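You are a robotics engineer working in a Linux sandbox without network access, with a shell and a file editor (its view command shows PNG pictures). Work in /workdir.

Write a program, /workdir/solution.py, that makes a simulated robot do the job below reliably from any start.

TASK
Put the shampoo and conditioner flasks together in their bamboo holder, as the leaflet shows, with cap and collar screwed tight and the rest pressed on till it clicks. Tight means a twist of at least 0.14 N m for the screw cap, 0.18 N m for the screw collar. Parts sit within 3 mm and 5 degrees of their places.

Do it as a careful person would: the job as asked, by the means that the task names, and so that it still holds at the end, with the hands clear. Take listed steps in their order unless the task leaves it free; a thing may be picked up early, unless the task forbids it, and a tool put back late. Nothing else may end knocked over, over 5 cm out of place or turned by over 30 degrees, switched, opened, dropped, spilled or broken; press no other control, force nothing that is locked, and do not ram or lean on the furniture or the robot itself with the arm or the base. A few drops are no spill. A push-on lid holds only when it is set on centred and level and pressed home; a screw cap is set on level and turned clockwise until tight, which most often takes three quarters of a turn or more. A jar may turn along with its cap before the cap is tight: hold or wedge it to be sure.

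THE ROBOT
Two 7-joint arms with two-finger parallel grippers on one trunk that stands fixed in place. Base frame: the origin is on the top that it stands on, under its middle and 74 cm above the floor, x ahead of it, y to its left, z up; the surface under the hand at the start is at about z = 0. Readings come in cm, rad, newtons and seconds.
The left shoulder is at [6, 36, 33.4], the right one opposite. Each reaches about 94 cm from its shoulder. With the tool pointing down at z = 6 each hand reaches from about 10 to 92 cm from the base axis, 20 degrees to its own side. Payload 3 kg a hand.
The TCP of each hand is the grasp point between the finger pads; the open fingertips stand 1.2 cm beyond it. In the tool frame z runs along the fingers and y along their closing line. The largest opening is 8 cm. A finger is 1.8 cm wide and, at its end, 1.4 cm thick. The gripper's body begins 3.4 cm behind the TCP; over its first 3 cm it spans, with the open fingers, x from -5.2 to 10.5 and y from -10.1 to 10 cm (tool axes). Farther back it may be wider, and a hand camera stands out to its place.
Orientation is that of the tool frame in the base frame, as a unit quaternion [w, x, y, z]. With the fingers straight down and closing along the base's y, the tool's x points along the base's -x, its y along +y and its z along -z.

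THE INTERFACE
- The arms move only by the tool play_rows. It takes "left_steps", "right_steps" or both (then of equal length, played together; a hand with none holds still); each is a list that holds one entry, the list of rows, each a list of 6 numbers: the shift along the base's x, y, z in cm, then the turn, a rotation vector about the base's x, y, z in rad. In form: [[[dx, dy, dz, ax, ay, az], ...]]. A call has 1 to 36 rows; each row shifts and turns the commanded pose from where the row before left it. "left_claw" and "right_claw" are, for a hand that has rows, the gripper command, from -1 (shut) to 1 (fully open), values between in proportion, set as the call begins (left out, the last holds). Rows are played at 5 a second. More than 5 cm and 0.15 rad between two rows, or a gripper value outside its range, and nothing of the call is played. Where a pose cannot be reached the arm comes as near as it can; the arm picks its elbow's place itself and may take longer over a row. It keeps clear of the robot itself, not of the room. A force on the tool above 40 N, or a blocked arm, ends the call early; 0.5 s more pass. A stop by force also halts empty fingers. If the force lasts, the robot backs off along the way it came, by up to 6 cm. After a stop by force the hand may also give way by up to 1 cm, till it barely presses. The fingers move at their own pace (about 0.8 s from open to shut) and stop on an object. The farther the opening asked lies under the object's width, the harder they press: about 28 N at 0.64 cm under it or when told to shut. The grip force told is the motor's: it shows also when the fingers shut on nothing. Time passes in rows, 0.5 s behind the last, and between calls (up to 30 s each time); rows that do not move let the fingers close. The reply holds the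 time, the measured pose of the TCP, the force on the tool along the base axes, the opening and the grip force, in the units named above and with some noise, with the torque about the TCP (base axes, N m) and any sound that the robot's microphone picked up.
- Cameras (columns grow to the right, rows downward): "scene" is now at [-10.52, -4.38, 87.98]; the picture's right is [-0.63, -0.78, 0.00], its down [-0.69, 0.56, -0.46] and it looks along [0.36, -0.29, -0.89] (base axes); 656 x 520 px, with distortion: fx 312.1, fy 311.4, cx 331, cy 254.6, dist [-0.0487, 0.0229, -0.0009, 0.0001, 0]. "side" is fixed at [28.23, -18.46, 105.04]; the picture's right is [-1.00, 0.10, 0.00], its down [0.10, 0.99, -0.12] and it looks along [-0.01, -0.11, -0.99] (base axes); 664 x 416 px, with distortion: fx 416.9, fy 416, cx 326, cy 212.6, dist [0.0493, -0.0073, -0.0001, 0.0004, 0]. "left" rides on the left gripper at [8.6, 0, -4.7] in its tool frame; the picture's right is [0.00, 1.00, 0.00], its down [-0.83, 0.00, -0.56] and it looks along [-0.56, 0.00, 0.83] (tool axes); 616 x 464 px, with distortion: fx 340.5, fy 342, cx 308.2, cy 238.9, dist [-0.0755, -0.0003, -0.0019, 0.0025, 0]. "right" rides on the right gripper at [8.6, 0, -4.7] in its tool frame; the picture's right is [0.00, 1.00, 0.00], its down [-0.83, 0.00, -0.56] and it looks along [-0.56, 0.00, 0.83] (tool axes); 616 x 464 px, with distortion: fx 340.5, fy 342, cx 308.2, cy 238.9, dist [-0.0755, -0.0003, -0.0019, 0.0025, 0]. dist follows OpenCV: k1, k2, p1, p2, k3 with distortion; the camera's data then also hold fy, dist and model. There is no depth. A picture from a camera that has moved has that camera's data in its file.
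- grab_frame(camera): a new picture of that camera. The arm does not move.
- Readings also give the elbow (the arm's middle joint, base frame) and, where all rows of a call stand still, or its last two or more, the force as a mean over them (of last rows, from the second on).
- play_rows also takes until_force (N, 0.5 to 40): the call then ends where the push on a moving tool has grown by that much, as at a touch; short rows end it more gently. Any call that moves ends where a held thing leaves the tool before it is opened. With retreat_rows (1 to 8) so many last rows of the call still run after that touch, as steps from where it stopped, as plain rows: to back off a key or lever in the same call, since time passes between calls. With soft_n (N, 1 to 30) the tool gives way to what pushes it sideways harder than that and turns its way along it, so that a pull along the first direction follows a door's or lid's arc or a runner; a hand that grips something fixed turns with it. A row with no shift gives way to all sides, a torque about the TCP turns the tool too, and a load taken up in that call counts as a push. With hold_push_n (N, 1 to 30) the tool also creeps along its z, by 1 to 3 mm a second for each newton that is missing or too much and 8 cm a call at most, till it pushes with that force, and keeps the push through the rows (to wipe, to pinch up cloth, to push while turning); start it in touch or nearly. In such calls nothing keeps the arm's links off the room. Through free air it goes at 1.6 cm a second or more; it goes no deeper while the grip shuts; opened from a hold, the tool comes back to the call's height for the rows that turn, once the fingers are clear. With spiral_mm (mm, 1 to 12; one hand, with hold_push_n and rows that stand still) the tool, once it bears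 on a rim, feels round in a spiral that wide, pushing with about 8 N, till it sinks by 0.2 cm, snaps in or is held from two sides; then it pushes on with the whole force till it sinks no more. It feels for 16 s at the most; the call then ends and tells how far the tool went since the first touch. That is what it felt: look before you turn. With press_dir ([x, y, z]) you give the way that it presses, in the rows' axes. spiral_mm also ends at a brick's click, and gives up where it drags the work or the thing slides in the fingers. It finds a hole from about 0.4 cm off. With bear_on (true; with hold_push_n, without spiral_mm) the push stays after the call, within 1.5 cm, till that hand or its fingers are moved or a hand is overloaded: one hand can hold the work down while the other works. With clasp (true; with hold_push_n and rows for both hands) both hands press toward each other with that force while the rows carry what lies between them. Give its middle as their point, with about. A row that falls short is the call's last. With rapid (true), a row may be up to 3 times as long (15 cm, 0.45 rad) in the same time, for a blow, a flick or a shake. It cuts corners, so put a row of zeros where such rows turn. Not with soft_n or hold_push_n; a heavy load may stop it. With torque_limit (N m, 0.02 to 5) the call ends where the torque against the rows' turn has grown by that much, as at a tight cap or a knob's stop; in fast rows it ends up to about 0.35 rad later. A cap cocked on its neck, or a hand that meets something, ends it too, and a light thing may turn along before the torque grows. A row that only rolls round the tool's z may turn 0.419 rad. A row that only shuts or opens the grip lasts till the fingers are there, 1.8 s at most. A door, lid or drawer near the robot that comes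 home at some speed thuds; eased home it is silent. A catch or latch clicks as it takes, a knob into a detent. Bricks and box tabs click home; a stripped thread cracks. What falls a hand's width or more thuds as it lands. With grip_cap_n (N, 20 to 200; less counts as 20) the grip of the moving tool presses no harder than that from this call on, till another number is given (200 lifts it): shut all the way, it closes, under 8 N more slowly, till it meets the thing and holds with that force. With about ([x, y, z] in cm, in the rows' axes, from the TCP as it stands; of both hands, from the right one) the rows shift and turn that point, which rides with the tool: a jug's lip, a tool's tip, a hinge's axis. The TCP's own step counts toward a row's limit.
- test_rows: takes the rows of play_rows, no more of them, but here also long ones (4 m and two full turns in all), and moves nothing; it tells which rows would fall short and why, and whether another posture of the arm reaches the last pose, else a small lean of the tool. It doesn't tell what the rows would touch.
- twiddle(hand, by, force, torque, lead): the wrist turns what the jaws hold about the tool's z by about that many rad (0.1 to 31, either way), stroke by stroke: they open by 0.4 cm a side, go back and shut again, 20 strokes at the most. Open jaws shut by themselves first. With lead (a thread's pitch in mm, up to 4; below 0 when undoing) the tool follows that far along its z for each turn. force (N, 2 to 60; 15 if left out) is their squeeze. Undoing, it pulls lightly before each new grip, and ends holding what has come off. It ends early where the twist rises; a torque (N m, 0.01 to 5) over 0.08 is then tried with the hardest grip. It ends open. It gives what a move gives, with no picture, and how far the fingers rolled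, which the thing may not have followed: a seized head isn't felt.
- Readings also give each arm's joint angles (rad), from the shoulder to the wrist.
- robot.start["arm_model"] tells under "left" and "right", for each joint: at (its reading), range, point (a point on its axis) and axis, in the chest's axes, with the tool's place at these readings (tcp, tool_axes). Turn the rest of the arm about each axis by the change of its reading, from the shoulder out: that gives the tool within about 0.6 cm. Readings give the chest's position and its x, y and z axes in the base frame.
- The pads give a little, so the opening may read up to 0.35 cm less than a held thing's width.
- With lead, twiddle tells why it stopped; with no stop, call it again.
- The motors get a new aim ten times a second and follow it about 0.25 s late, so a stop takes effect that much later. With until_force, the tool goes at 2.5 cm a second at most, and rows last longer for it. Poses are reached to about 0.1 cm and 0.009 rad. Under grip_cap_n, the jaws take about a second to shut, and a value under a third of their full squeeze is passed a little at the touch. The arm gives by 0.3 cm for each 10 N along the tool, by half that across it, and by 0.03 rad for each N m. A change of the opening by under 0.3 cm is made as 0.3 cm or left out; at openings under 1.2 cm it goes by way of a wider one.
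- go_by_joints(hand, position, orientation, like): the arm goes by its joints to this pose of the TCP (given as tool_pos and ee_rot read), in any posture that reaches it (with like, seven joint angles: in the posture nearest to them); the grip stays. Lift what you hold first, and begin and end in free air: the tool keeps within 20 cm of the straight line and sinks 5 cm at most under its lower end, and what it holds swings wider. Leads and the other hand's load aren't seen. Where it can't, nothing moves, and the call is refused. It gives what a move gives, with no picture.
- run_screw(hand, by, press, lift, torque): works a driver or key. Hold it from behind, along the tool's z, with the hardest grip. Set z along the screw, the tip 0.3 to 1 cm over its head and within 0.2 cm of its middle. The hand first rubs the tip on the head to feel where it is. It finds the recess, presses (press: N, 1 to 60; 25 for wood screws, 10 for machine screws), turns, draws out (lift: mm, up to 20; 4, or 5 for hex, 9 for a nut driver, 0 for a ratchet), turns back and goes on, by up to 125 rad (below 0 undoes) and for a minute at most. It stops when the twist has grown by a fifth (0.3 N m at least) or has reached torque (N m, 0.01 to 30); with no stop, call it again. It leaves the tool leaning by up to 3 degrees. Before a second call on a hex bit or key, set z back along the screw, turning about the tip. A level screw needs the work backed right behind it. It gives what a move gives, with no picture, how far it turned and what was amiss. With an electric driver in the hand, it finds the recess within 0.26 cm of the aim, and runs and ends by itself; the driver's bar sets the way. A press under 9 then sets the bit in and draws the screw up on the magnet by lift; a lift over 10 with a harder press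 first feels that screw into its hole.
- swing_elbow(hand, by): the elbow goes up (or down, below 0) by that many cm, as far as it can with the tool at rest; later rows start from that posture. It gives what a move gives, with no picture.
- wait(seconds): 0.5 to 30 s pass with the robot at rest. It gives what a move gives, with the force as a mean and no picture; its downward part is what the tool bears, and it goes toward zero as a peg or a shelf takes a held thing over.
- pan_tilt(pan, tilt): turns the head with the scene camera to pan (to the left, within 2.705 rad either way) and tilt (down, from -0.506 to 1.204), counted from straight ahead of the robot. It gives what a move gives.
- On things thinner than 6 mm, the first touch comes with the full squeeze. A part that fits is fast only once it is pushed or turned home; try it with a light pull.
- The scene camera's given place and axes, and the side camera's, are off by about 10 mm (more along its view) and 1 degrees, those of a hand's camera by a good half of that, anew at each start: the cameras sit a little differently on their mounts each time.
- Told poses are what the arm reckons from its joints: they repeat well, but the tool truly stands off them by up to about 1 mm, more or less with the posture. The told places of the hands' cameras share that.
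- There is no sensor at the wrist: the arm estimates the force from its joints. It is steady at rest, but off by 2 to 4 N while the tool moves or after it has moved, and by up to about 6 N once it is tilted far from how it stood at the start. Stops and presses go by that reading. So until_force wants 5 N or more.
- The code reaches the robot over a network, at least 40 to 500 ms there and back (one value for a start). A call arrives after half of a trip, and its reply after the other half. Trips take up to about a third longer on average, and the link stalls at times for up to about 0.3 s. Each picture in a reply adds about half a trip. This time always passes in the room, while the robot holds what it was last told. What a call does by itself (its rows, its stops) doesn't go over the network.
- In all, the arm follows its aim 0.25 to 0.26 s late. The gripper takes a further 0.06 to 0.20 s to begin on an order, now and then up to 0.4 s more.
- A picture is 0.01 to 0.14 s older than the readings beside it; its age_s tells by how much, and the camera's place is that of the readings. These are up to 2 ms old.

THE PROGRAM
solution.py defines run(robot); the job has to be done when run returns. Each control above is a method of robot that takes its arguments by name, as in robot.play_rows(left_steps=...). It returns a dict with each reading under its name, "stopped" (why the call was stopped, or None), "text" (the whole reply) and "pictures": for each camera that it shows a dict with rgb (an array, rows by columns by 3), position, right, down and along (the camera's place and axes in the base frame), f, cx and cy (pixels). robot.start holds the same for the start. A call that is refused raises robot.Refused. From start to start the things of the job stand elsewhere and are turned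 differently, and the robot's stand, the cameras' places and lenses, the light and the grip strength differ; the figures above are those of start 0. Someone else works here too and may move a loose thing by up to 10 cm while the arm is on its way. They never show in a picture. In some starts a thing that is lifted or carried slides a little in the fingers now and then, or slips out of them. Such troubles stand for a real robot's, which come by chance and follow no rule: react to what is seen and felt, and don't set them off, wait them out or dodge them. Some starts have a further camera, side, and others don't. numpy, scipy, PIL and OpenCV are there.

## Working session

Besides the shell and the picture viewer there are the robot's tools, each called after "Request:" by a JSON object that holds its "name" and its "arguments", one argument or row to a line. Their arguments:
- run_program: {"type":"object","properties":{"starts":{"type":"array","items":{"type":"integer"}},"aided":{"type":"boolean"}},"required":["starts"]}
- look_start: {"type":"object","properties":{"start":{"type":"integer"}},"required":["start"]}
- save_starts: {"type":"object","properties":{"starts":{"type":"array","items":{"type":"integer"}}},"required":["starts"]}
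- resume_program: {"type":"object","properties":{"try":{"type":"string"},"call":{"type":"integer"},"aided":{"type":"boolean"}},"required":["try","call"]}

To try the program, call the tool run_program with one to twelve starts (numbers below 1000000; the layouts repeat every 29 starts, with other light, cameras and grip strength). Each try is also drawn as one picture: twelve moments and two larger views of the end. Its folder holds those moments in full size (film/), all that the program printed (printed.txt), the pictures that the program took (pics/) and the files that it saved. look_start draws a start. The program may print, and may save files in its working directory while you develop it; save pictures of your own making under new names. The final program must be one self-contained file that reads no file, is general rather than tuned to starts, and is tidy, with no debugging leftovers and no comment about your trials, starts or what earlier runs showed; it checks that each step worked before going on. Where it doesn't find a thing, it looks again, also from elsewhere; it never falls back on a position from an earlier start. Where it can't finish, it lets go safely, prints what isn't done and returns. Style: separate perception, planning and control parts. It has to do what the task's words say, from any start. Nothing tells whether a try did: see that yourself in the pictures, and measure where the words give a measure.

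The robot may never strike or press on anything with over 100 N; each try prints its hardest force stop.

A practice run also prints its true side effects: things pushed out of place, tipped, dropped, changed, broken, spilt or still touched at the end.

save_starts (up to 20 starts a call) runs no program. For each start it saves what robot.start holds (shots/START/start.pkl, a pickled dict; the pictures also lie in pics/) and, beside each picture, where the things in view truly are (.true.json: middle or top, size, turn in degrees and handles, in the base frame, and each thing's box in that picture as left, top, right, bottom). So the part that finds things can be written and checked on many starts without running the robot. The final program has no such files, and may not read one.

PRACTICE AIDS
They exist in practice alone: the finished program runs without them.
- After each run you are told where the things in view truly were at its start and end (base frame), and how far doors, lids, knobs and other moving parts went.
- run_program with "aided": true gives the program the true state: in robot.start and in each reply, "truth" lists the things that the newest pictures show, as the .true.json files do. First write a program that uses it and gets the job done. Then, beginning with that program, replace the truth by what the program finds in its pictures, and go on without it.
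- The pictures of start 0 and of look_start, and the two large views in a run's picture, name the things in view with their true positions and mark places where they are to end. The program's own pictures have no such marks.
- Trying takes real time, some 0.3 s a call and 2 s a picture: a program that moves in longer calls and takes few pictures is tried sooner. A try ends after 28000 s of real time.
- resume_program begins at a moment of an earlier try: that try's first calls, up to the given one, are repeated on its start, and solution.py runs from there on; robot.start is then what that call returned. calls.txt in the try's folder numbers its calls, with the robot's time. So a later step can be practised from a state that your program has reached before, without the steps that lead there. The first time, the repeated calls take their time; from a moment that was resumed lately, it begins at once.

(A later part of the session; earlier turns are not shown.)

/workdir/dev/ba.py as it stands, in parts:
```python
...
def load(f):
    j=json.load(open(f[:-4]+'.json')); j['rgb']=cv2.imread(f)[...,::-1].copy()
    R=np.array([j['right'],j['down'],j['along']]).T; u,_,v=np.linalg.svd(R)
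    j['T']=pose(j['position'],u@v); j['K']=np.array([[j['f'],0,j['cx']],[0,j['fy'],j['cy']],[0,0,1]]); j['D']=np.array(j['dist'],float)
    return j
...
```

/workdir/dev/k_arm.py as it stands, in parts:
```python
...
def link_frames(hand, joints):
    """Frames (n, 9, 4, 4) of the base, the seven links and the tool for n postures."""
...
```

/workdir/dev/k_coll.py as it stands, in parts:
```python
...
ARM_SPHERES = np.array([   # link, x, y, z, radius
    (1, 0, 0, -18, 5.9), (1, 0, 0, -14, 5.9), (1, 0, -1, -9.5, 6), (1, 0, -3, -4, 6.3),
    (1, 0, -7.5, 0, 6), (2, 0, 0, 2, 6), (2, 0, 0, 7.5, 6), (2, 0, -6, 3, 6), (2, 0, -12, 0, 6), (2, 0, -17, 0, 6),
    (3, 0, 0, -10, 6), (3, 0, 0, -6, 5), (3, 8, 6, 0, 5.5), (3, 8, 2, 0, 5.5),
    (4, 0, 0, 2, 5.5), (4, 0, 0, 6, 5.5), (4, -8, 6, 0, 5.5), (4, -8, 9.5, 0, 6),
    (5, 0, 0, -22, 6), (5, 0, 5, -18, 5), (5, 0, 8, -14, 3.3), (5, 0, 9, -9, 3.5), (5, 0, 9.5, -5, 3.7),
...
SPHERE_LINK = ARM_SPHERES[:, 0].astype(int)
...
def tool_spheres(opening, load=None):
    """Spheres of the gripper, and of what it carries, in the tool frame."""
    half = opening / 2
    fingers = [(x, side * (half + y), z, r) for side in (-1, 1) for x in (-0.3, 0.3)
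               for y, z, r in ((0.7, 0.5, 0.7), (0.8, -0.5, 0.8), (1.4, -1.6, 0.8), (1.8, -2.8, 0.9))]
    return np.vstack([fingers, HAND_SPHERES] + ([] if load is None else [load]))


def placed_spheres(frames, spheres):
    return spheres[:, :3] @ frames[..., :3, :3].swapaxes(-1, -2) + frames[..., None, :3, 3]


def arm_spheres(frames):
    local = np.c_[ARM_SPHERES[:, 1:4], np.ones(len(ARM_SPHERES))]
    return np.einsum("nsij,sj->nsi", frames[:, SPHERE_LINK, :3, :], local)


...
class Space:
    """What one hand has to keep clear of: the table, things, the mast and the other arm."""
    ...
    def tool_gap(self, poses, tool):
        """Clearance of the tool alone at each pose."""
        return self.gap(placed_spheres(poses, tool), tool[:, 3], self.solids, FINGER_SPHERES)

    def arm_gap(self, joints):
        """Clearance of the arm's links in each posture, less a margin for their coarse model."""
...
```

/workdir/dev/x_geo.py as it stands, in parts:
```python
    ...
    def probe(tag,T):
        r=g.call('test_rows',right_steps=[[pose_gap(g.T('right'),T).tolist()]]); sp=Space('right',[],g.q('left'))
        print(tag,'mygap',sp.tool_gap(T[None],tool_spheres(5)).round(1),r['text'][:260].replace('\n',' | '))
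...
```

```bash
cd /workdir; cat dev/k_arm.py dev/k_coll.py
```

```text
# --------------------------------------------------------------------------
# Planning: arm kinematics. The left arm is the mirror image of the right one.
# --------------------------------------------------------------------------

LINKS = [(0, 33.4, 0), (0, 0, -PI / 2), (0, 31.6, PI / 2), (8.25, 0, PI / 2),
         (-8.25, 38.4, -PI / 2), (0, 0, PI / 2), (8.8, 0, PI / 2)]   # a, d, alpha
JOINT_SIGN = np.array([1, 1, 1, -1, 1, -1, 1.0])
JOINT_ZERO = np.array([0, 0, 0, 0, 0, PI, PI / 4])
JOINT_LOW = np.array([-2.862, -1.728, -2.862, 0.105, -2.862, -0.576, -3.648])
JOINT_HIGH = np.array([2.862, 1.728, 2.862, 2.95, 2.862, 3.124, 2.077])
ARM_BASE = pose([6, -36, 0])
WRIST_TO_TCP = pose([0, 0, 20.71], yawed(3 * PI / 4))
MIRROR = np.diag([1.0, -1, 1, 1])


def link_step(index, angle):
    a, d, alpha = LINKS[index]
    ca, sa, c, s = math.cos(alpha), math.sin(alpha), np.cos(angle), np.sin(angle)
    T = np.zeros(np.shape(angle) + (4, 4))
    T[..., 0, 0], T[..., 0, 1], T[..., 0, 3] = c, -s, a
    T[..., 1, 0], T[..., 1, 1], T[..., 1, 2], T[..., 1, 3] = s * ca, c * ca, -sa, -sa * d
    T[..., 2, 0], T[..., 2, 1], T[..., 2, 2], T[..., 2, 3] = s * sa, c * sa, ca, ca * d
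    T[..., 3, 3] = 1
    return T


def link_frames(hand, joints):
    """Frames (n, 9, 4, 4) of the base, the seven links and the tool for n postures."""
    angles = np.atleast_2d(joints) * JOINT_SIGN + JOINT_ZERO
    frames = [np.broadcast_to(ARM_BASE, (len(angles), 4, 4))]
    for i in range(7):
        frames.append(frames[-1] @ link_step(i, angles[:, i]))
    frames.append(frames[-1] @ WRIST_TO_TCP)
    frames = np.stack(frames, 1)
    if hand == "left":
        frames = MIRROR @ frames
        frames[:, 8] = frames[:, 8] @ MIRROR
    return frames


def tool_at(hand, joints):
    return link_frames(hand, joints)[0, 8]


def foot_of(hand):
    return (MIRROR @ ARM_BASE if hand == "left" else ARM_BASE)[:3, 3]


def joint_room(joints):
    return np.minimum(joints - JOINT_LOW, JOINT_HIGH - joints).min(-1)


def postures(hand, T, step=0.06):
    """Postures (n, 7) that put the tool at T, sampled along the arm's spare freedom."""
    if hand == "left":
        T = MIRROR @ T @ MIRROR
    q7 = np.tile(np.arange(-2.84, 2.85, step), 2)
    branch = np.repeat([1.0, -1.0], len(q7) // 2)
    F6 = inverse(ARM_BASE) @ T @ inverse(WRIST_TO_TCP) @ np.linalg.inv(link_step(6, q7))
    R6 = F6[:, :3, :3]
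    v = np.einsum("nji,nj->ni", R6, [0, 0, LINKS[0][1]] - F6[:, :3, 3])
    upper, fore, offset = LINKS[2][1], LINKS[4][1], LINKS[3][0]
    l1, l2 = math.hypot(upper, offset), math.hypot(fore, offset)
    with np.errstate(invalid="ignore", divide="ignore"):
        inner = np.arccos((l1 ** 2 + l2 ** 2 - (v ** 2).sum(1)) / (2 * l1 * l2))
        q4 = inner - PI - math.atan2(offset, upper) - math.atan2(offset, fore)
        sx = offset - offset * np.cos(q4) - upper * np.sin(q4)
        sz = -fore + offset * np.sin(q4) - upper * np.cos(q4)
        q6 = np.arctan2(v[:, 0], v[:, 1]) + branch * np.arccos(sz / np.hypot(v[:, 0], v[:, 1]))
        q6 = (q6 + 1) % (2 * PI) - 1
        q5 = np.arctan2(v[:, 2] / sx, (v[:, 0] * np.cos(q6) - v[:, 1] * np.sin(q6)) / sx)
    ok = np.isfinite(q5)
    q4, q5, q6, q7 = q4[ok], q5[ok], q6[ok], q7[ok]
    R3 = R6[ok] @ (link_step(3, q4) @ link_step(4, q5) @ link_step(5, q6))[:, :3, :3].transpose(0, 2, 1)
    found = []
    for s in (1, -1):
        found.append(np.c_[np.arctan2(s * R3[:, 1, 2], s * R3[:, 0, 2]), s * np.arccos(np.clip(R3[:, 2, 2], -1, 1)),
                           np.arctan2(s * R3[:, 2, 1], -s * R3[:, 2, 0]), q4, q5, q6, q7])
    joints = (np.vstack(found) - JOINT_ZERO) * JOINT_SIGN
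    return joints[joint_room(joints) > 0]


def follow(hand, joints, target, spacing=2.0):
    """Postures along the tool's straight way to target, or None where the joints give out."""
    start = tool_at(hand, joints)
    gap = pose_gap(start, target)
    count = max(1, math.ceil(max(np.linalg.norm(gap[:3]) / spacing, np.linalg.norm(gap[3:]) / 0.12)))
    sign = JOINT_SIGN * (-1 if hand == "left" else 1)
    weight = np.r_[np.full(3, 0.03), np.ones(3)]
    way, q = [], np.array(joints, float)
    for k in range(1, count + 1):
        goal = stepped(start, gap * k / count)
        for _ in range(8):
            frames = link_frames(hand, q)[0]
            error = pose_gap(frames[8], goal) * weight
            if np.abs(error).max() < 2e-3:
                break
            axes = frames[1:8, :3, 2] * sign[:, None]
            J = np.c_[np.cross(axes, frames[8, :3, 3] - frames[1:8, :3, 3]), axes].T * weight[:, None]
            room = np.minimum(q - JOINT_LOW, JOINT_HIGH - q)
            ease = np.clip(room / 0.25, 0.05, 1) ** 2
            q = q + ease * (J.T @ np.linalg.solve((J * ease) @ J.T + 1e-4 * np.eye(6), error))
        else:
            return None
        if joint_room(q) < 0.02:
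            return None
        way.append(q)
    return np.array(way)


# --------------------------------------------------------------------------
# Planning: free space. The robot is a set of spheres, things are rounded boxes.
# --------------------------------------------------------------------------

ARM_SPHERES = np.array([   # link, x, y, z, radius
    (1, 0, 0, -18, 5.9), (1, 0, 0, -14, 5.9), (1, 0, -1, -9.5, 6), (1, 0, -3, -4, 6.3),
    (1, 0, -7.5, 0, 6), (2, 0, 0, 2, 6), (2, 0, 0, 7.5, 6), (2, 0, -6, 3, 6), (2, 0, -12, 0, 6), (2, 0, -17, 0, 6),
    (3, 0, 0, -10, 6), (3, 0, 0, -6, 5), (3, 8, 6, 0, 5.5), (3, 8, 2, 0, 5.5),
    (4, 0, 0, 2, 5.5), (4, 0, 0, 6, 5.5), (4, -8, 6, 0, 5.5), (4, -8, 9.5, 0, 6),
    (5, 0, 0, -22, 6), (5, 0, 5, -18, 5), (5, 0, 8, -14, 3.3), (5, 0, 9, -9, 3.5), (5, 0, 9.5, -5, 3.7),
    (5, 0, 7.5, 0, 5.8), (5, 0, 4.5, 0, 5.5), (6, 0, 0, 0, 5), (6, 8.5, -1, 0, 5), (6, 8, 3.5, 0, 5.2),
    (7, 0, 0, 7, 4.8), (7, 3, 3, 8, 3), (7, 5, 5, 8.5, 2.6)], float)
SPHERE_LINK = ARM_SPHERES[:, 0].astype(int)
TRUNK = SPHERE_LINK <= 2
FOREARM = SPHERE_LINK >= 5
FINGER_REACH = 1.2      # fingertips beyond the TCP
PALM_DEPTH = 3.4        # gripper body behind the TCP
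WIDEST = 8.0
FINGER_SPHERES = 16
CAMERA_PLACE = np.array([8.6, 0, -4.7])
CAMERA_SIGHT = unit([-0.56, 0, 0.83])


def spheres_in(low, high, radius):
    """Spheres (n, 4) that fill a box."""
    axes = []
    for a, b in zip(low, high):
        count = math.ceil((b - a - 2 * radius) / (1.3 * radius) - 1e-6) + 1
        axes.append(np.linspace(a + radius, b - radius, count) if count > 1 else [(a + b) / 2])
    centres = np.stack(np.meshgrid(*axes, indexing="ij"), -1).reshape(-1, 3)
    return np.c_[centres, np.full(len(centres), radius)]


HAND_SPHERES = np.vstack([
    spheres_in((-2.1, -10.3, -6.0), (2.1, 10.3, -PALM_DEPTH), 1.3),
    spheres_in((-3.1, -10.4, -11.0), (3.1, 10.4, -4.8), 3.1),
    spheres_in((-5.4, -2.1, -7.9), (-3.0, 2.1, -3.6), 1.2),
    [(9.2, 0, -5.6, 1.9), (6.6, 0, -7.2, 1.3), (4.4, 0, -8.6, 1.3)]])


def tool_spheres(opening, load=None):
    """Spheres of the gripper, and of what it carries, in the tool frame."""
    half = opening / 2
    fingers = [(x, side * (half + y), z, r) for side in (-1, 1) for x in (-0.3, 0.3)
               for y, z, r in ((0.7, 0.5, 0.7), (0.8, -0.5, 0.8), (1.4, -1.6, 0.8), (1.8, -2.8, 0.9))]
    return np.vstack([fingers, HAND_SPHERES] + ([] if load is None else [load]))


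def placed_spheres(frames, spheres):
    return spheres[:, :3] @ frames[..., :3, :3].swapaxes(-1, -2) + frames[..., None, :3, 3]


def arm_spheres(frames):
    local = np.c_[ARM_SPHERES[:, 1:4], np.ones(len(ARM_SPHERES))]
    return np.einsum("nsij,sj->nsi", frames[:, SPHERE_LINK, :3, :], local)


class Solid:
    """A box whose edges along its z are rounded."""

    def __init__(self, T, half, corner=0.0):
        self.T, self.corner = T, corner
        self.half = np.array(half, float) - [corner, corner, 0]

    def distance(self, points):
        d = np.abs((points - self.T[:3, 3]) @ self.T[:3, :3]) - self.half
        x, y, z = d[..., 0], d[..., 1], d[..., 2]
        flat = np.hypot(np.maximum(x, 0), np.maximum(y, 0)) + np.minimum(np.maximum(x, y), 0) - self.corner
        return np.hypot(np.maximum(flat, 0), np.maximum(z, 0)) + np.minimum(np.maximum(flat, z), 0)


CAMERA_MAST = [Solid(pose([0, 0, 4]), (5, 5, 4.5), 5), Solid(pose([-2.6, 0, 9.7]), (9.2, 3.3, 1.9), 0.8),
               Solid(pose([-7, 0, 46], turn([0, -0.16, 0])), (3, 2.7, 37), 1),
               Solid(pose([-10, 0, 86]), (11, 11, 9), 11)]
ARM_FEET = [Solid(pose([x, y, half[2]]), half, corner) for y in (-36, 36) for x, half, corner in (
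    (6, (7.3, 7.3, 3.5), 7.3), (6, (6.4, 6.4, 7), 6.4), (-0.8, (8.7, 9.6, 0.9), 2), (-0.8, (6.8, 7.6, 5), 2))]


class Space:
    """What one hand has to keep clear of: the table, things, the mast and the other arm."""

    def __init__(self, hand, solids, other_joints=None):
        self.hand, self.solids, self.other = hand, solids + CAMERA_MAST + ARM_FEET, None
        if other_joints is not None:
            frames = link_frames(other_hand(hand), other_joints)
            tool = np.array([(0, y, -6, 6.0) for y in (-6, 0, 6)] + [(7, 0, -5, 4.5), (0, 0, 0, 6)])
            self.other = np.vstack([np.c_[arm_spheres(frames)[0], ARM_SPHERES[:, 4]],
                                    np.c_[placed_spheres(frames[0, 8], tool), tool[:, 3]]])

    @staticmethod
    def gap(centres, radii, solids, fingers=0):
        """Clearance of sets of spheres; the first few, the fingers, may come close to the table."""
        heights = centres[..., 2] - radii
        heights[..., :fingers] += np.where(heights[..., :fingers] > 0.2, 2.0, 0.0)
        gap = heights.min(-1)
        low, high = centres.reshape(-1, 3).min(0), centres.reshape(-1, 3).max(0)
        for solid in solids:
            if solid.distance((low + high) / 2) < np.linalg.norm(high - low) / 2 + radii.max() + 5:
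                gap = np.minimum(gap, (solid.distance(centres) - radii).min(-1))
        return gap

    def tool_gap(self, poses, tool):
        """Clearance of the tool alone at each pose."""
        return self.gap(placed_spheres(poses, tool), tool[:, 3], self.solids, FINGER_SPHERES)

    def arm_gap(self, joints):
        """Clearance of the arm's links in each posture, less a margin for their coarse model."""
        frames = link_frames(self.hand, joints)
        centres, radii = arm_spheres(frames), ARM_SPHERES[:, 4]
        gap = self.gap(centres[:, ~TRUNK], radii[~TRUNK], self.solids) - 0.7
        tool = np.array([(0, y, -7, 3.5) for y in (-7, -3.5, 0, 3.5, 7)] + [(9.2, 0, -5.6, 1.9), (0, 0, -1, 3)])
        outer = np.concatenate([centres[:, FOREARM], placed_spheres(frames[:, 8], tool)], 1)
        outer_radii = np.r_[radii[FOREARM], tool[:, 3]]
        apart = np.linalg.norm(outer[:, :, None] - centres[:, None, TRUNK], axis=-1)
        gap = np.minimum(gap, (apart - outer_radii[:, None] - radii[TRUNK]).min((1, 2)) - 1.0)
        if self.other is not None:
            moving = np.concatenate([centres[:, ~TRUNK], outer[:, -len(tool):]], 1)
            apart = np.linalg.norm(moving[:, :, None] - self.other[:, :3], axis=-1)
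            moving_radii = np.r_[radii[~TRUNK], tool[:, 3]]
            gap = np.minimum(gap, (apart - moving_radii[:, None] - self.other[:, 3]).min((1, 2)) - 0.7)
        return gap

    def full_gap(self, joints, tool):
        return np.minimum(self.arm_gap(joints), self.tool_gap(link_frames(self.hand, joints)[:, 8], tool))


def other_hand(hand):
    return "right" if hand == "left" else "left"


EASY_POSTURE = np.array([0.2, 0.0, 0.0, 2.1, 0.0, 1.1, -0.785])
POSTURE_WEIGHT = np.array([0.1, 0.15, 0.45, 0.05, 0.25, 0.05, 0.03])


def posture_cost(joints):
    """How awkward postures are: far from the easy one, or near a joint's end."""
    room = np.minimum(joints - JOINT_LOW, JOINT_HIGH - joints)
    return ((joints - EASY_POSTURE) ** 2) @ POSTURE_WEIGHT + (np.maximum(0, 1 - room / 0.45) ** 2).sum(-1) * 3


def best_postures(space, T, count=1, near=None):
    """The easiest clear postures for a tool pose, with their costs."""
    joints = postures(space.hand, T)
    joints = joints[joint_room(joints) > 0.09]
    cost = posture_cost(joints)
    if near is not None:
        cost = cost + 0.15 * ((joints - near) ** 2).sum(-1)
    order = np.argsort(cost)[:48:2]
    if not len(order):
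        return []
    gap = space.arm_gap(joints[order])
    cost = cost[order] + np.maximum(0, 3 - gap) * 0.3
    ranked = [(cost[i], joints[order[i]]) for i in np.argsort(cost) if gap[i] > 0.3]
    return ranked[:count]


def plan_route(space, start, goal, tool, margin=2.5):
    """Postures that lead from start to goal by straight moves of the joints, or None."""
    ends = np.array([start, goal])
    end_gap = np.minimum(space.full_gap(ends, tool) - 0.25, margin)
    end_place = link_frames(space.hand, ends)[:, 8, :3, 3]

    def clear(a, b):
        way = np.linspace(a, b, max(3, int(np.abs(a - b).max() / 0.035)))
        for part in (way[2::5], way):
            places = link_frames(space.hand, part)[:, 8, :3, 3]
            away = np.linalg.norm(places[:, None] - end_place, axis=-1)
            if (space.full_gap(part, tool) < np.minimum((end_gap + 0.12 * away).min(1), margin)).any():
                return False
        return True

    if clear(start, goal):
        return [goal]
    random = np.random.default_rng(0)
    trees = [[(start, None)], [(goal, None)]]
    for attempt in range(400):
        grown, other = trees[attempt % 2], trees[1 - attempt % 2]
        share = random.uniform(0, 0.6)
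        aim = (1 - share) * grown[0][0] + share * other[0][0] + random.normal(0, 0.1 + attempt / 500, 7)
        aim[[1, 3]] -= random.uniform(0, 0.5, 2)
        aim = np.clip(aim, JOINT_LOW + 0.15, JOINT_HIGH - 0.15)
        if not 12 < tool_at(space.hand, aim)[2, 3] < 60:
            continue
        parent = min(grown, key=lambda node: np.linalg.norm(node[0] - aim))
        if not clear(parent[0], aim):
            continue
        grown.append((aim, parent))
        partner = min(other, key=lambda node: np.linalg.norm(node[0] - aim))
        if clear(aim, partner[0]):
            halves = []
            for node in (grown[-1], partner) if attempt % 2 == 0 else (partner, grown[-1]):
                halves.append([])
                while node is not None:
                    halves[-1].append(node[0])
                    node = node[1]
            way, route = halves[0][::-1] + halves[1], [0]
            while route[-1] < len(way) - 1:
                route.append(next(k for k in range(len(way) - 1, route[-1], -1)
                                  if k == route[-1] + 1 or clear(way[route[-1]], way[k])))
            return [way[k] for k in route[1:]]
    return None
```

```bash
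cd /workdir; cat dev/k_plan.py
```

```text
# --------------------------------------------------------------------------
# Planning: grasps, views, and which hand takes a part where
# --------------------------------------------------------------------------

APPROACH = 9.0      # a part is looked at from this far before it is grasped
HOVER = 3.0         # gap under a held part while its place is looked at
LIFT = 10.0
READY = {"wall": np.array([1.0, -0.6, 0, 2.2, 0, 1.45, -0.8]), "room": np.array([-0.2, -0.4, 0, 2.1, 0, 1.4, -0.8])}
PARKED = {"wall": np.array([2.6, -0.5, 0, 2.3, 0, 1.3, -0.8]), "room": np.array([-2.0, -0.3, 0, 2.1, 0, 1.4, -0.8])}

Grasp = namedtuple("Grasp", "tool opening cost fits")       # tool: its pose in the part's frame
Reach = namedtuple("Reach", "cost tool posture")            # posture: where the straight way to the tool pose begins
Transfer = namedtuple("Transfer", "cost hand grasp pick spot")      # spot: a stop on the table, or None


def solids_of(name, T):
    if name == HOLDER:
        return [Solid(T @ pose([0, 0, HOLDER_SIZE[2] / 2]), HOLDER_SIZE / 2)]
    if name == LEAFLET:
        width, height = LEAFLET_SIZE
        return [Solid(T @ LEAFLET_SHEET @ pose([0, 7, height / 2]), (width / 2 + 1, 7.6, height / 2 + 1))]
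    shape = SHAPES[name]
    z, a, b = shape.rings[:, :3].T
    shoulder = shape.height if shape.round else z[a > b].max()
    solids = [Solid(T @ pose([0, 0, shoulder / 2]), (a.max(), b.max(), shoulder / 2), 0.9 * b.max())]
    if shoulder < shape.height:
        solids.append(Solid(T @ pose([0, 0, shape.height / 2]), (a[-1], a[-1], shape.height / 2), a[-1]))
    return solids


def load_spheres(name, held):
    shape = SHAPES[name]
    half = np.array([shape.length / 2, shape.width / 2, 0])
    spheres = spheres_in(-half, half + [0, 0, shape.height], min(shape.width, shape.height) / 2)
    return np.c_[apply(held, spheres[:, :3]), spheres[:, 3] * 1.25]


def grasps_of(step):
    """Grasps from above, and slanted ones for a part that lies or stands hemmed in."""
    shape, found = SHAPES[step.name], []
    solids = solids_of(step.name, np.eye(4))
    for across, span in ((0, shape.width),) + (() if shape.round else ((PI / 2, shape.length),)):
        for degrees in (0, 20, -20, 35, -35, 48, -48, 65, -65, 88, 132, -132):
            pitch = math.radians(degrees)
            height = step.grip if degrees == 0 or not shape.round else 1.7
            if abs(degrees) > 90:
                height = min(shape.height - 1.7, 2.4)
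            aside = math.copysign(0.6, degrees) if shape.round and degrees else 0.0
            tool = pose(rotation=yawed(across)) @ pose([aside, 0, height], turn([0, pitch, 0]) @ tool_down(0))
            for back in (0, 0.4, 0.8):
                centres = placed_spheres(backed(tool, back), HAND_SPHERES)
                if min((solid.distance(centres) - HAND_SPHERES[:, 3]).min() for solid in solids) > 0.25:
                    cost = (0.5 + 0.5 * abs(pitch) if degrees else 0) + (0.5 if across else 0) + back
                    fits = degrees == 0 or (not shape.round and abs(degrees) < 90)
                    found.append(Grasp(backed(tool, back), min(WIDEST, span + 1.5), cost, fits))
                    break
    if not shape.round and shape.height < WIDEST - 1.2:
        for side in (-1, 1):
            for lean in (0, 0.35, -0.35, 0.6, -0.6):
                endwise = pose([0, 1.3, shape.height / 2], turn([-PI / 2, 0, 0]) @ yawed(PI / 2 * (1 - side)))
                tool = endwise @ pose(rotation=turn([0, lean, 0]) @ tool_down(0))
                found.append(Grasp(tool, min(WIDEST, shape.height + 1.5), 3 + abs(lean), False))
    return sorted(found, key=lambda grasp: grasp.cost)


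class Planner:
    """Chooses among hands, grasps and postures, with the idle arm parked."""

    def __init__(self, world):
        self.world = world
        leaflet = world.poses[LEAFLET]
        back = leaflet[:3, 1]
        feet = {hand: foot_of(hand) for hand in HANDS}
        inner = max(HANDS, key=lambda hand: feet[hand] @ back)
        self.sides = {inner: "wall", other_hand(inner): "room"}
        behind, beside = leaflet[:3, 3] + 13 * back, feet[inner] + 25 * back
        along = unit(behind - beside)
        normal = unit(back - (back @ along) * along)
        self.wall = Solid(pose(behind + 50 * normal, np.c_[along, normal, UP]), (300, 50, 300))
        self.anchors = [foot[:2] for foot in feet.values()] + list(apply(leaflet, [(-21, -9, 0), (21, -9, 0)])[:, :2])

    def parked(self, hand, work=None):
        """An idle arm's posture; its back is turned to work that comes near its foot."""
        joints = PARKED[self.sides[hand]].copy()
        if work is not None and self.sides[hand] == "room":
            x, y = (work - foot_of(hand))[:2]
            if math.hypot(x, y) < 27:
                joints[0] = np.clip(math.atan2(y if hand == "right" else -y, x) - PI, -2.7, -1.2)
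        return joints

    def ready(self, hand):
        return READY[self.sides[hand]]

    def solids(self, without=()):
        things = [solid for name, T in self.world.poses.items() if name not in without for solid in solids_of(name, T)]
        return things + [self.wall]

    def space(self, hand, without=(), work=None):
        return Space(hand, self.solids(without), self.parked(other_hand(hand), work))

    def reach(self, space, choices, tool, ways, near=None, bound=np.inf):
        """The easiest of some tool poses. ways(T) gives the poses that straight moves lead from or to."""
        best = None
        for T in choices:
            if abs(T[2, 1]) > 0.25 or T[2, 2] > 0.1:
                continue
            ends = ways(T)
            swept = np.array([T] + [stepped(T, pose_gap(T, end) * share) for end in ends for share in (.2, .45, .7, 1)])
            gap = space.tool_gap(swept, tool).min()
            if gap < 0.35:
                continue
            for cost, joints in best_postures(space, T, 2, near):
                cost += 0.8 * max(0, 2 - gap)
                if cost >= (bound if best is None else best.cost):
                    break
                paths = [follow(space.hand, joints, end) for end in ends]
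                if all(path is not None and space.arm_gap(path).min() > 0.3 for path in paths):
                    best = Reach(cost, T, paths[0][-1])
                    break
        return best

    def pick(self, hand, name, grasp, T, bound=np.inf):
        choices = [T @ like @ grasp.tool for like in likenesses(SHAPES[name])]
        return self.reach(self.space(hand, [name], T[:3, 3]), choices, tool_spheres(grasp.opening),
                          lambda tool: [backed(tool, APPROACH), shifted(tool, LIFT * UP)], bound=bound)

    def set_down(self, hand, name, grasp, spot):
        choices = [spot @ like @ grasp.tool for like in likenesses(SHAPES[name])]
        return self.reach(self.space(hand, [name]), choices, tool_spheres(grasp.opening),
                          lambda tool: [shifted(tool, 6 * UP), backed(tool, APPROACH)])

    def place(self, hand, step, grasp):
        seat, rise = self.world.seat(step), self.world.free_height(step) + HOVER
        choices = [seat @ like @ grasp.tool for like in likenesses(SHAPES[step.name])]

        def ways(tool):
            strokes = [tool @ pose(rotation=yawed(a)) for a in (-1.3, 1.3)] if step.fixing == "screw" else []
            return [shifted(tool, rise * UP), backed(tool, APPROACH)] + strokes

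        without = [step.name] + ([] if step.base == HOLDER else self.world.stack(step))
        return self.reach(self.space(hand, without, seat[:3, 3]), choices, tool_spheres(grasp.opening), ways)

    def press(self, hand, step, near=None):
        """The pose in which the shut fingertips touch the top of a seated part."""
        top = self.world.seat(step) @ pose([0, 0, SHAPES[step.name].height + FINGER_REACH])
        choices = [top @ pose(rotation=tool_down(a)) for a in np.arange(12) * PI / 6]
        return self.reach(self.space(hand, self.world.stack(step) + [step.name], top[:3, 3]), choices, tool_spheres(0),
                          lambda tool: [backed(tool, APPROACH)], near)

    def direct(self, step, T, active, places):
        """The best way to bring a part from pose T straight to its seat. places keeps what is worked out."""
        best = None
        for hand in sorted(HANDS, key=lambda hand: hand != active):
            for index, grasp in enumerate(grasps_of(step)):
                cost = grasp.cost + (0 if hand == active else 1.2)
                bound = np.inf if best is None else best.cost
                if not grasp.fits or cost >= bound or places.get((hand, index), True) is None:
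                    continue
                pick = self.pick(hand, step.name, grasp, T, bound - cost)
                if pick is None:
                    continue
                if (hand, index) not in places:
                    places[hand, index] = self.place(hand, step, grasp)
                if places[hand, index] is not None and cost + pick.cost + places[hand, index].cost < bound:
                    best = Transfer(cost + pick.cost + places[hand, index].cost, hand, grasp, pick, None)
        return best

    def on_table(self, points):
        """Whether points lie among places where things have been seen to stand."""
        hull = cv2.convexHull(np.array(self.anchors + self.world.table_marks, np.float32))
        return np.array([cv2.pointPolygonTest(hull, (float(x), float(y)), False) > 0 for x, y in points[:, :2]])

    def free_spots(self, name, hands):
        """Bare places on the table that are easy for these hands, the best first."""
        points = np.array([(x, y, 4.0) for x in range(10, 70, 2) for y in range(-60, 61, 2)])
        points = points[self.on_table(points)]
        solids = self.space(hands[0], [name]).solids
        room = np.min([solid.distance(points - lower * UP) for solid in solids for lower in (0, 3)], 0)
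        room -= max(SHAPES[name].length, SHAPES[name].height) / 2
        cost = np.maximum(0, 8 - room)
        for hand in hands:
            away = np.linalg.norm((points - foot_of(hand))[:, :2], axis=1)
            cost += 0.4 * np.maximum(0, np.abs(away - 50) - 12)
        spots = []
        for i in np.argsort(cost):
            if room[i] > 2 and all(np.linalg.norm(points[i, :2] - spot[:2]) > 7 for spot in spots):
                spots.append(points[i] * [1, 1, 0])
        return spots[:4]

    def relay(self, step, T, active, places):
        """The best way to move a part to a spot on the table from which it can be fitted."""
        name, shape, best = step.name, SHAPES[step.name], None
        rests = rest_poses(shape)
        picks = [(pick.cost + grasp.cost + (0 if hand == active else 1.2), hand, grasp, pick)
                 for hand in HANDS for grasp in grasps_of(step) for pick in [self.pick(hand, name, grasp, T)] if pick]
        spots, onward = self.free_spots(name, HANDS), {}
        for cost, hand, grasp, pick in sorted(picks, key=lambda entry: entry[0])[:5]:
            for rest in ("upright", "lying"):
                if rest == "lying" and rest_of(T) == "upright":
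                    continue
                headings = [0] if shape.round and rest == "upright" else np.arange(6 if rest == "upright" else 12)
                options = [(down.cost, (i, rest, k), spot) for i, point in enumerate(spots) for k in headings
                           for spot in [pose(point, yawed(k * PI / 6)) @ rests[rest]]
                           for down in [self.set_down(hand, name, grasp, spot)] if down]
                for down_cost, key, spot in sorted(options, key=lambda entry: entry[0])[:3]:
                    if best is not None and cost + down_cost + 1 > best.cost:
                        break
                    if (hand, key) not in onward:
                        onward[hand, key] = self.direct(step, spot, hand, places)
                    if onward[hand, key] is not None:
                        total = cost + down_cost + onward[hand, key].cost
                    elif rest_of(T) == "inverted":
                        total = cost + down_cost + 20
                    else:
                        continue
                    if best is None or total < best.cost:
                        best = Transfer(total, hand, grasp, pick, spot)
        return best

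    def transfer(self, step, active):
        """How to get a part on its way: straight to its seat if that is easy, else by way of the table."""
        T, places = self.world.poses[step.name], {}
        options = [self.direct(step, T, active, places)]
        if options[0] is None or options[0].cost > 6:
            relay = self.relay(step, T, active, places)
            options.append(relay and relay._replace(cost=relay.cost + 1))
        return min((option for option in options if option), key=lambda option: option.cost, default=None)

    def view(self, hand, target, distance, used=(), near=None, floor=0.0):
        """A posture whose camera looks at a point, from another side than the used tool poses did."""
        space, best = self.space(hand), None
        for pitch in (0.0, 0.3, 0.55):
            for heading in np.arange(12) * PI / 6:
                R = yawed(heading) @ turn([0, pitch, 0]) @ tool_down(0)
                T = pose(target - R @ (CAMERA_PLACE + distance * CAMERA_SIGHT), R)
                if T[2, 3] < floor or space.tool_gap(T[None], tool_spheres(WIDEST))[0] < 3:
                    continue
                sameness = sum(max(0, T[:3, 1] @ other[:3, 1] + 0.6) ** 2 for other in used)
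                for cost, joints in best_postures(space, T, 1, near):
                    cost += 1.5 * sameness + 0.5 * pitch
                    if best is None or cost < best.cost:
                        best = Reach(cost, T, joints)
        return best
```

View /workdir/runs/012_start8/film.png

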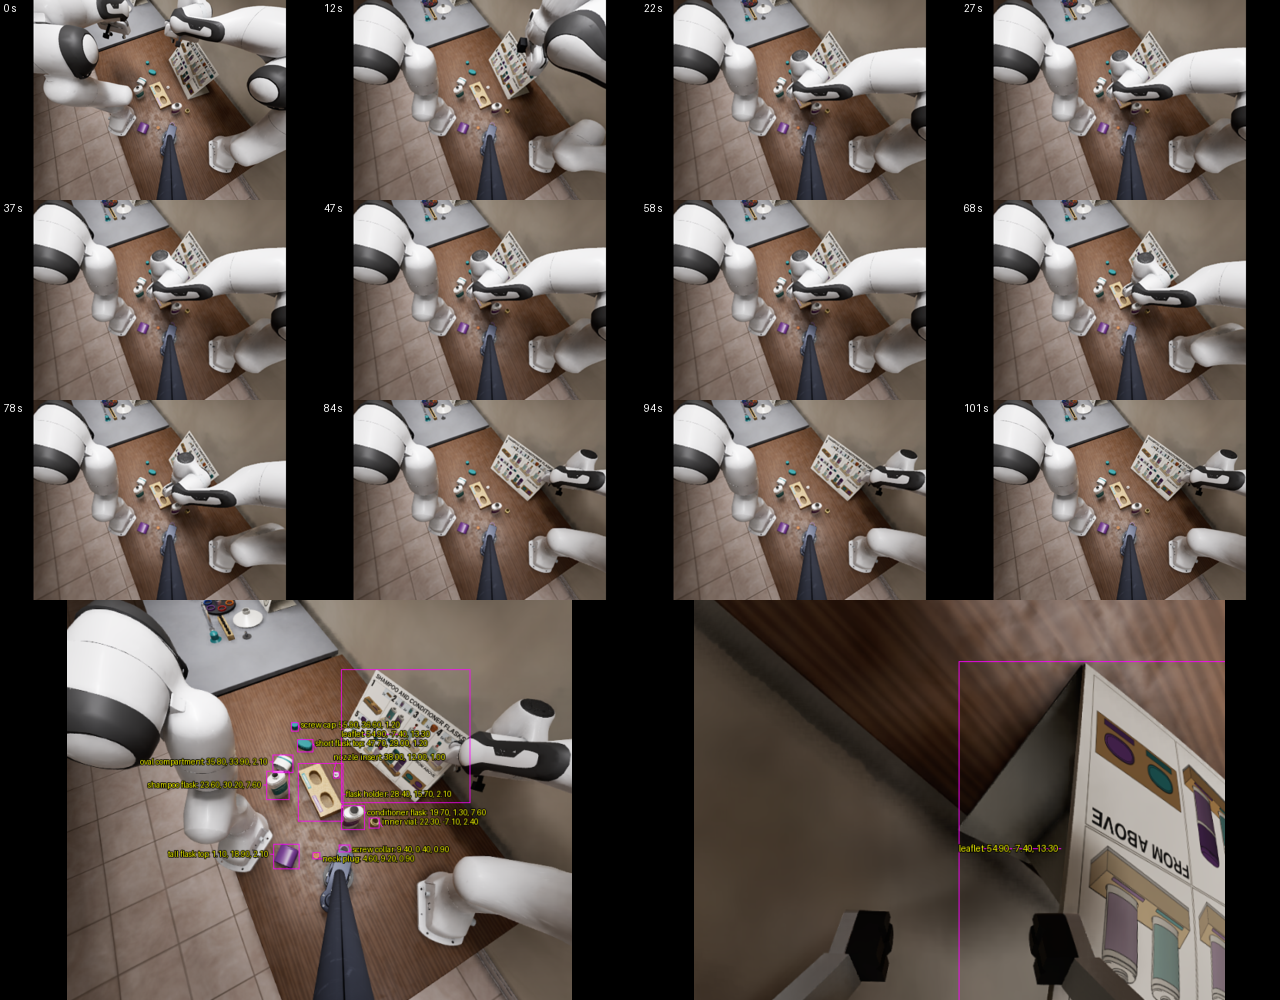

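```bash
cd /workdir; cat dev/x_rig.py dev/x_probe.py dev/lib.py dev/fake.py dev/feas.py dev/feas.sh
```

```text
def brief(r,h):
    extra=[l for l in r['text'].split('\n') if not l.startswith(('left','right','chest','head ','head,','t:','stopped in'))]
    return f"t={r['t']} p={r[h+'_tool_pos']} F={r[h+'_ft_force']} M={r[h+'_torque']} open={r[h+'_opening']} g={r[h+'_grip_force']} stop={(r['stopped'] or '')[:75]} {extra}"
class Rig:
    def __init__(s,robot): s.r=robot; s.last=robot.start; s.truth={}; s.note(robot.start)
    def note(s,r):
        t=r.get('truth') or []
        for a in (t['things'] if isinstance(t,dict) else t): s.truth[a['name']]=a
    def q(s,h): return np.array(s.last[h+'_joint angles'],float)
    def T(s,h):
        q=s.last[h+'_ee_rot']; return pose(s.last[h+'_tool_pos'],Rotation.from_quat([q[1],q[2],q[3],q[0]]).as_matrix())
    def call(s,name,**k):
        r=getattr(s.r,name)(**k); s.note(r)
        if 'left_tool_pos' in r: s.last=r
        return r
    def line(s,h,T,step=3.,rstep=.13,still=0,**k):
        g=pose_gap(s.T(h),T); n=max(1,math.ceil(max(np.linalg.norm(g[:3])/step,np.linalg.norm(g[3:])/rstep)))
        rows=[(g/n).tolist()]*n+[[0.]*6]*still
        for i in range(0,len(rows),36):
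            r=s.call('play_rows',**{h+'_steps':[rows[i:i+36]]},**k)
            if r['stopped']: break
        return r
    def still(s,h,n=2,**k): return s.call('play_rows',**{h+'_steps':[[[0.]*6]*n]},**k)
    def claw(s,h,w,n=1,**k): return s.still(h,n,**{h+'_claw':w/4-1},**k)
    def go(s,h,q):
        T=tool_at(h,q); x,y,z,w=Rotation.from_matrix(T[:3,:3]).as_quat()
        return s.call('go_by_joints',hand=h,position=T[:3,3].tolist(),orientation=[float(v) for v in (w,x,y,z)],like=[float(v) for v in q])
    def go_split(s,h,q,depth=0):
        a=s.q(h)
        try: return s.go(h,q)
        except s.r.Refused as e:
            P=link_frames(h,np.linspace(a,q,9))[:,8,:3,3]
            print('REFUSED',e,a.round(2),q.round(2),P.round(0).tolist())
            if depth>2: raise
            s.go_split(h,(a+q)/2,depth+1); return s.go_split(h,q,depth+1)
    def solids(s,skip=()):
        out=[]
        for n,t in s.truth.items():
            if n in skip: continue
            size=np.array(t['size'])/2; c=0
            if n=='leaflet':
                B=pose(t['centre'][:2]+[0],yawed(math.radians(t['yaw'])))
                out.append(Solid(B@pose([0,-9.65,0],turn([-0.47,0,0]))@pose([0,6,14.85]),(21,6,14.85))); continue
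            if t['tilt']>45: size=np.array([size[0],size[2],2.1])
            elif n not in('leaflet','flask holder'): c=size[1]*.9
            out.append(Solid(pose(t['centre'],yawed(math.radians(t['yaw']))),size,c))
        return out
    def space(s,h,skip=()): return Space(h,s.solids(skip),s.q(other_hand(h)))
    def travel(s,h,q,tool,skip=()):
        route=plan_route(s.space(h,skip),s.q(h),q,tool)
        if route is None: raise RuntimeError('no route')
        for w in route: r=s.go_split(h,w)
        return r
    def show(s,*names):
        for n in names:
            t=s.truth[n]; print('   TRUTH',n,t['centre'],t['yaw'],t['tilt'],t['foot_top_z'])
    def choose(s,h,poses,tool,skip,back=8):
        sp=s.space(h,skip); best=None; why=[]
        for T in poses:
            gap=sp.tool_gap(np.array([backed(T,d) for d in np.linspace(0,back,5)]),tool,2).min()
            if gap<0.3: why.append(round(gap,1)); continue
            for c,q in best_postures(sp,T):
                w=follow(h,q,backed(T,back))
                if w is None or sp.arm_gap(w).min()<0.3: continue
                c+=max(0,2-gap)
                if best is None or c<best[0]: best=(c,T,w[-1])
        if best is None: print(why)
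        return best[1:]

def run(robot):
    import json,time
    g=Rig(robot); w=World()
    for n,t in g.truth.items():
        R=yawed(math.radians(t['yaw']))
        w.put(n,pose(t['centre'][:2]+[0],R) if n in(HOLDER,LEAFLET) else pose(t['centre'],R@turn([math.radians(t['tilt']),0,0]))@pose([0,0,-SHAPES[n].height/2]))
    P=Planner(w); tool=tool_spheres(8); rng=np.random.default_rng(1); log=[]
    def travel(h,q):
        for x in plan_route(Space(h,P.solids(),g.q(other_hand(h))),g.q(h),q,tool): r=g.go_split(h,x)
    for h in HANDS: g.line(h,shifted(g.T(h),[0,0,10]))
    travel('right',P.ready('right')); travel('left',P.ready('left')); travel('left',P.parked('left')); g.claw('right',5)
    def batch(kind,n,make,home):
        sp=Space('right',[],g.q('left')); travel('right',best_postures(sp,home)[0][1]); k=0
        while k<n:
            T=pose(make(),yawed(rng.uniform(-PI,PI))@turn([0,rng.choice([0,0,-.35,-.35,.35,.6,.8,-.6]),0])@tool_down(0))
            if sp.tool_gap(T[None],tool_spheres(5))[0]<-.3: continue
            b=best_postures(sp,T)
            if not b or min(sp.arm_gap(b[0][1])[0],sp.tool_gap(T[None],tool_spheres(5))[0])>5: continue
            H=pose(home[:3,3],T[:3,:3]); rows=[pose_gap(g.T('right'),H),pose_gap(H,backed(T,9)),pose_gap(backed(T,9),T)]
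            t0=time.time(); r=g.call('test_rows',right_steps=[[x.tolist() for x in rows]]); k+=1
            log.append(dict(kind=kind,T=T.tolist(),q=b[0][1].tolist(),other=g.q('left').tolist(),text=r['text'],dt=time.time()-t0))
            json.dump(log,open('probe.json','w'))
    def polar(c,r0,r1,a0,a1):
        r,a=rng.uniform(r0,r1),math.radians(rng.uniform(a0,a1)); return [c[0]+r*math.cos(a),c[1]+r*math.sin(a),rng.choice([2.0,3.4])]
    batch('foot',170,lambda:polar((6,36),11,20,-110,20),pose([24,14,22],tool_down(1.2)))
    batch('mast',70,lambda:polar((0,0),8,14,-80,80),pose([26,4,22],tool_down(.9)))
    batch('own',60,lambda:polar((6,-36),18,33,-30,60),pose([42,-30,20],tool_down(0)))
import sys,glob,json,pickle,time,os
for m in os.environ.get('MODS','geom parts arm coll plan').split(): exec(compile(open(f'/workdir/dev/k_{m}.py').read(),f'k_{m}.py','exec'))
def true_pose(t):
    n=t['name']; R=yawed(math.radians(t['yaw']))
    if n in(HOLDER,LEAFLET): return pose(t['centre'][:2]+[0],R)
    h=SHAPES[n].height
    if t['tilt']>45: R=R@turn([math.radians(t['tilt']),0,0])
    return pose(t['centre'],R)@pose([0,0,-h/2])
def layout(i):
    th={}
    for k in (i,i+29):
        for f in glob.glob(f'/workdir/shots/{k}/pics/*.true.json'):
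            for t in json.load(open(f))['things']: th[t['name']]=t
    return {n:true_pose(t) for n,t in th.items()}
"""Kinematic stand-in for the robot: catches planning errors before a real try."""
import sys,json,pickle
exec(open('solution.py').read())
class Fake:
    class Refused(Exception): pass
    def __init__(s,n):
        s.start=pickle.load(open(f'shots/{n}/start.pkl','rb')); s.start['truth']=json.load(open(f'shots/{n}/pics/000_scene.true.json'))['things']
        s.s={k:v for k,v in s.start.items() if k!='truth'}; s.s['text']=''
    def set(s,h,q):
        T=tool_at(h,q); s.s[h+'_joint angles']=list(q); s.s[h+'_tool_pos']=T[:3,3].round(2).tolist(); s.s[h+'_ee_rot']=np.roll(Rotation.from_matrix(T[:3,:3]).as_quat(),1).tolist()
    def go_by_joints(s,hand,like,**k): s.set(hand,like); return dict(s.s)
    def play_rows(s,**k):
        for h in HANDS:
            if h+'_steps' in k:
                q=np.array(s.s[h+'_joint angles']); T=tool_at(h,q)
                for r in k[h+'_steps'][0]: T=stepped(T,np.array(r))
                w=follow(h,q,T)
                if w is None: print('FAKE: short'); continue
                s.set(h,w[-1])
        return dict(s.s)
    def __getattr__(s,n): return lambda **k: dict(s.s)
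if __name__=='__main__': run(Fake(int(sys.argv[1])))
exec(open('/workdir/dev/lib.py').read())
for i in map(int,sys.argv[1:]):
    w=World()
    for n,T in layout(i).items(): w.put(n,T)
    P=Planner(w); active=[h for h in HANDS if P.sides[h]=='wall'][0]; out=[]; t0=time.time(); sw=rel=0
    for j,st in enumerate(STEPS):
        for k in range(3):
            tr=P.transfer(st,active)
            if tr is None: out.append(f'{i}:{j}NONE'); break
            sw+=tr.hand!=active; active=tr.hand; a=math.degrees(math.atan2(tr.grasp.tool[2,0],-tr.grasp.tool[2,2]))
            if tr.cost>7 or (j<2 and abs(a)>1): out.append(f"{j}:{P.sides[tr.hand][0].upper()}{a:.0f}{'e' if tr.grasp.cost>=3 else ''}{'>' if tr.spot is not None else ''}({tr.cost:.1f})")
            if tr.spot is None: break
            w.put(st.name,tr.spot); rel+=1
        w.put(st.name,w.seat(st)); w.bases[st.name]=st.base
    print(i,f'{time.time()-t0:.0f}s sw{sw} rel{rel}',' '.join(out),flush=True)
export OMP_NUM_THREADS=1; (python3 dev/feas.py $(seq 0 14) > /tmp/f1.txt 2>&1 &  python3 dev/feas.py $(seq 15 28) > /tmp/f2.txt 2>&1; wait); cat /tmp/f1.txt /tmp/f2.txt
```

```bash
cd /workdir; cat > dev/probe_an.py <<'E'
exec(open('/workdir/dev/lib.py').read())
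import collections,re
L=json.load(open('runs/012_start8/probe.json'))
c=collections.Counter((l['kind'],re.sub(r'[-\d.]+','#',l['text'])[:230]) for l in L)
for k,v in c.most_common(25): print(v,k)
print(np.mean([l['dt'] for l in L]))
E
python3 dev/probe_an.py
```

```text
75 ('foot', 'every row is in reach')
41 ('foot', "right hand would fall short: row # (row #: the arm would meet the robot's body; short by # cm and # rad; no clear posture reaches the last pose from here; it does with the tool turned by [#, #, #] rad about the base axes)")
41 ('mast', 'every row is in reach')
33 ('own', 'every row is in reach')
20 ('foot', "right hand would fall short: row #, # (row #: the arm would meet the robot's body; short by # cm and # rad; no clear posture reaches the last pose from here; it does with the tool turned by [#, #, #] rad about the base axes)")
11 ('mast', "right hand would fall short: row #, #, # (row #: the arm would meet the robot's body; short by # cm and # rad; another posture of the arm reaches the last pose)")
10 ('foot', 'right hand would fall short: row #, # (row #: the arm would meet the other arm; short by # cm and # rad; no clear posture reaches the last pose from here; it does with the tool turned by [#, #, #] rad about the base axes)')
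9 ('foot', "right hand would fall short: row # (row #: the arm would meet the robot's body; short by # cm and # rad; no clear posture reaches the last pose from here)")
9 ('own', "right hand would fall short: row #, # (row #: the arm would meet the robot's body; short by # cm and # rad; another posture of the arm reaches the last pose)")
8 ('own', 'right hand would fall short: row #, # (row #: joint # at its end (# is at the shoulder); short by # cm and # rad; another posture of the arm reaches the last pose)')
5 ('foot', "right hand would fall short: row #, #, # (row #: the arm would meet the robot's body; short by # cm and # rad; no clear posture reaches the last pose from here; it does with the tool turned by [#, #, #] rad about the base axes)")
5 ('mast', 'right hand would fall short: row #, # (row #: joint # at its end (# is at the shoulder); short by # cm and # rad; another posture of the arm reaches the last pose)')
3 ('mast', "right hand would fall short: row # (row #: the arm would meet the robot's body; short by # cm and # rad; no clear posture reaches the last pose from here; it does with the tool turned by [#, #, #] rad about the base axes)")
3 ('mast', "right hand would fall short: row #, # (row #: the arm would meet the robot's body; short by # cm and # rad; another posture of the arm reaches the last pose)")
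3 ('own', 'right hand would fall short: row #, # (row #: joint #, # at its end (# is at the shoulder); short by # cm and # rad; another posture of the arm reaches the last pose)')
3 ('own', "right hand would fall short: row #, # (row #: the arm would meet the robot's body; short by # cm and # rad; no clear posture reaches the last pose from here; it does with the tool turned by [#, #, #] rad about the base axes)")
2 ('foot', 'right hand would fall short: row # (row #: the arm would meet the other arm; short by # cm and # rad; another posture of the arm reaches the last pose)')
2 ('foot', "right hand would fall short: row #, #, # (row #: the arm would meet the robot's body; short by # cm and # rad; another posture of the arm reaches the last pose)")
2 ('mast', 'right hand would fall short: row #, # (row #: the arm would meet the other arm; short by # cm and # rad; no clear posture reaches the last pose from here; it does with the tool turned by [#, #, #] rad about the base axes)')
2 ('mast', 'right hand would fall short: row # (row #: the arm would meet the other arm; short by # cm and # rad; another posture of the arm reaches the last pose)')
2 ('own', 'right hand would fall short: row #, # (row #: joint # at its end (# is at the shoulder); short by # cm and # rad; no clear posture reaches the last pose from here; it does with the tool turned by [#, #, #] rad about the base axes)')
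1 ('foot', 'right hand would fall short: row #, #, # (row #: joint # at its end (# is at the shoulder); short by # cm and # rad; another posture of the arm reaches the last pose)')
1 ('foot', "right hand would fall short: row #, # (row #: the arm would meet the robot's body; short by # cm and # rad; no clear posture reaches the last pose from here)")
1 ('foot', "right hand would fall short: row #, #, # (row #: the arm would meet the robot's body; short by # cm and # rad; no clear posture reaches the last pose from here)")
1 ('foot', 'right hand would fall short: row #, # (row #: the arm would meet the other arm; short by # cm and # rad; no clear posture reaches the last pose from here)')
0.31475095748901366
```

```bash
cd /workdir; cat > dev/probe_an.py <<'E'
exec(open('/workdir/dev/lib.py').read())
import collections,re
L=json.load(open('runs/012_start8/probe.json'))
for l in L: l['ok']='no clear posture' not in l['text']; l['T']=np.array(l['T']); l['q']=np.array(l['q'])
F=[l for l in L if l['kind']=='foot' and 'joint' not in l['text']]
rows=[]
for l in F:
    T=l['T']; fr=link_frames('right',l['q']); ts=tool_spheres(5)
    C=placed_spheres(T,ts); d=np.hypot(C[:,0]-6,C[:,1]-36)-ts[:,3]
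    A=arm_spheres(fr)[0]; da=np.hypot(A[:,0]-6,A[:,1]-36)-ARM_SPHERES[:,4]
    sp=Space('right',[],np.array(l['other']))
    m=re.search(r'short by ([\d.]+) cm',l['text'])
    rows.append((l['ok'],'other arm' in l['text'],d[:16].min(),d[16:-3].min(),d[-3:].min(),da[SPHERE_LINK==7].min(),da[SPHERE_LINK==6].min(),da[SPHERE_LINK==5].min(),sp.tool_gap(T[None],ts)[0],sp.arm_gap(l['q'])[0],math.degrees(math.atan2(T[1,3]-36,T[0,3]-6)),math.hypot(T[1,3]-36,T[0,3]-6)))
R=np.array(rows,float); np.set_printoptions(linewidth=200,suppress=True,precision=1)
o=np.argsort(R[:,2:8].min(1))
print('ok other fing hand cam l7 l6 l5 toolgap armgap ang r')
print(R[o][::2])
E
python3 dev/probe_an.py
```

```text
ok other fing hand cam l7 l6 l5 toolgap armgap ang r
[[  0.    0.   10.3 ...   1.3 -74.5  14.9]
 [  0.    1.   11.2 ...   1.  -61.7  16.2]
 [  0.    0.    8.7 ...   1.2  16.5  12.3]
 ...
 [  1.    0.   16.8 ...   2.  -97.2  18.4]
 [  1.    0.   16.4 ...   9.2 -54.9  17.9]
 [  1.    0.   16.7 ...   6.1 -48.8  19.9]]
```

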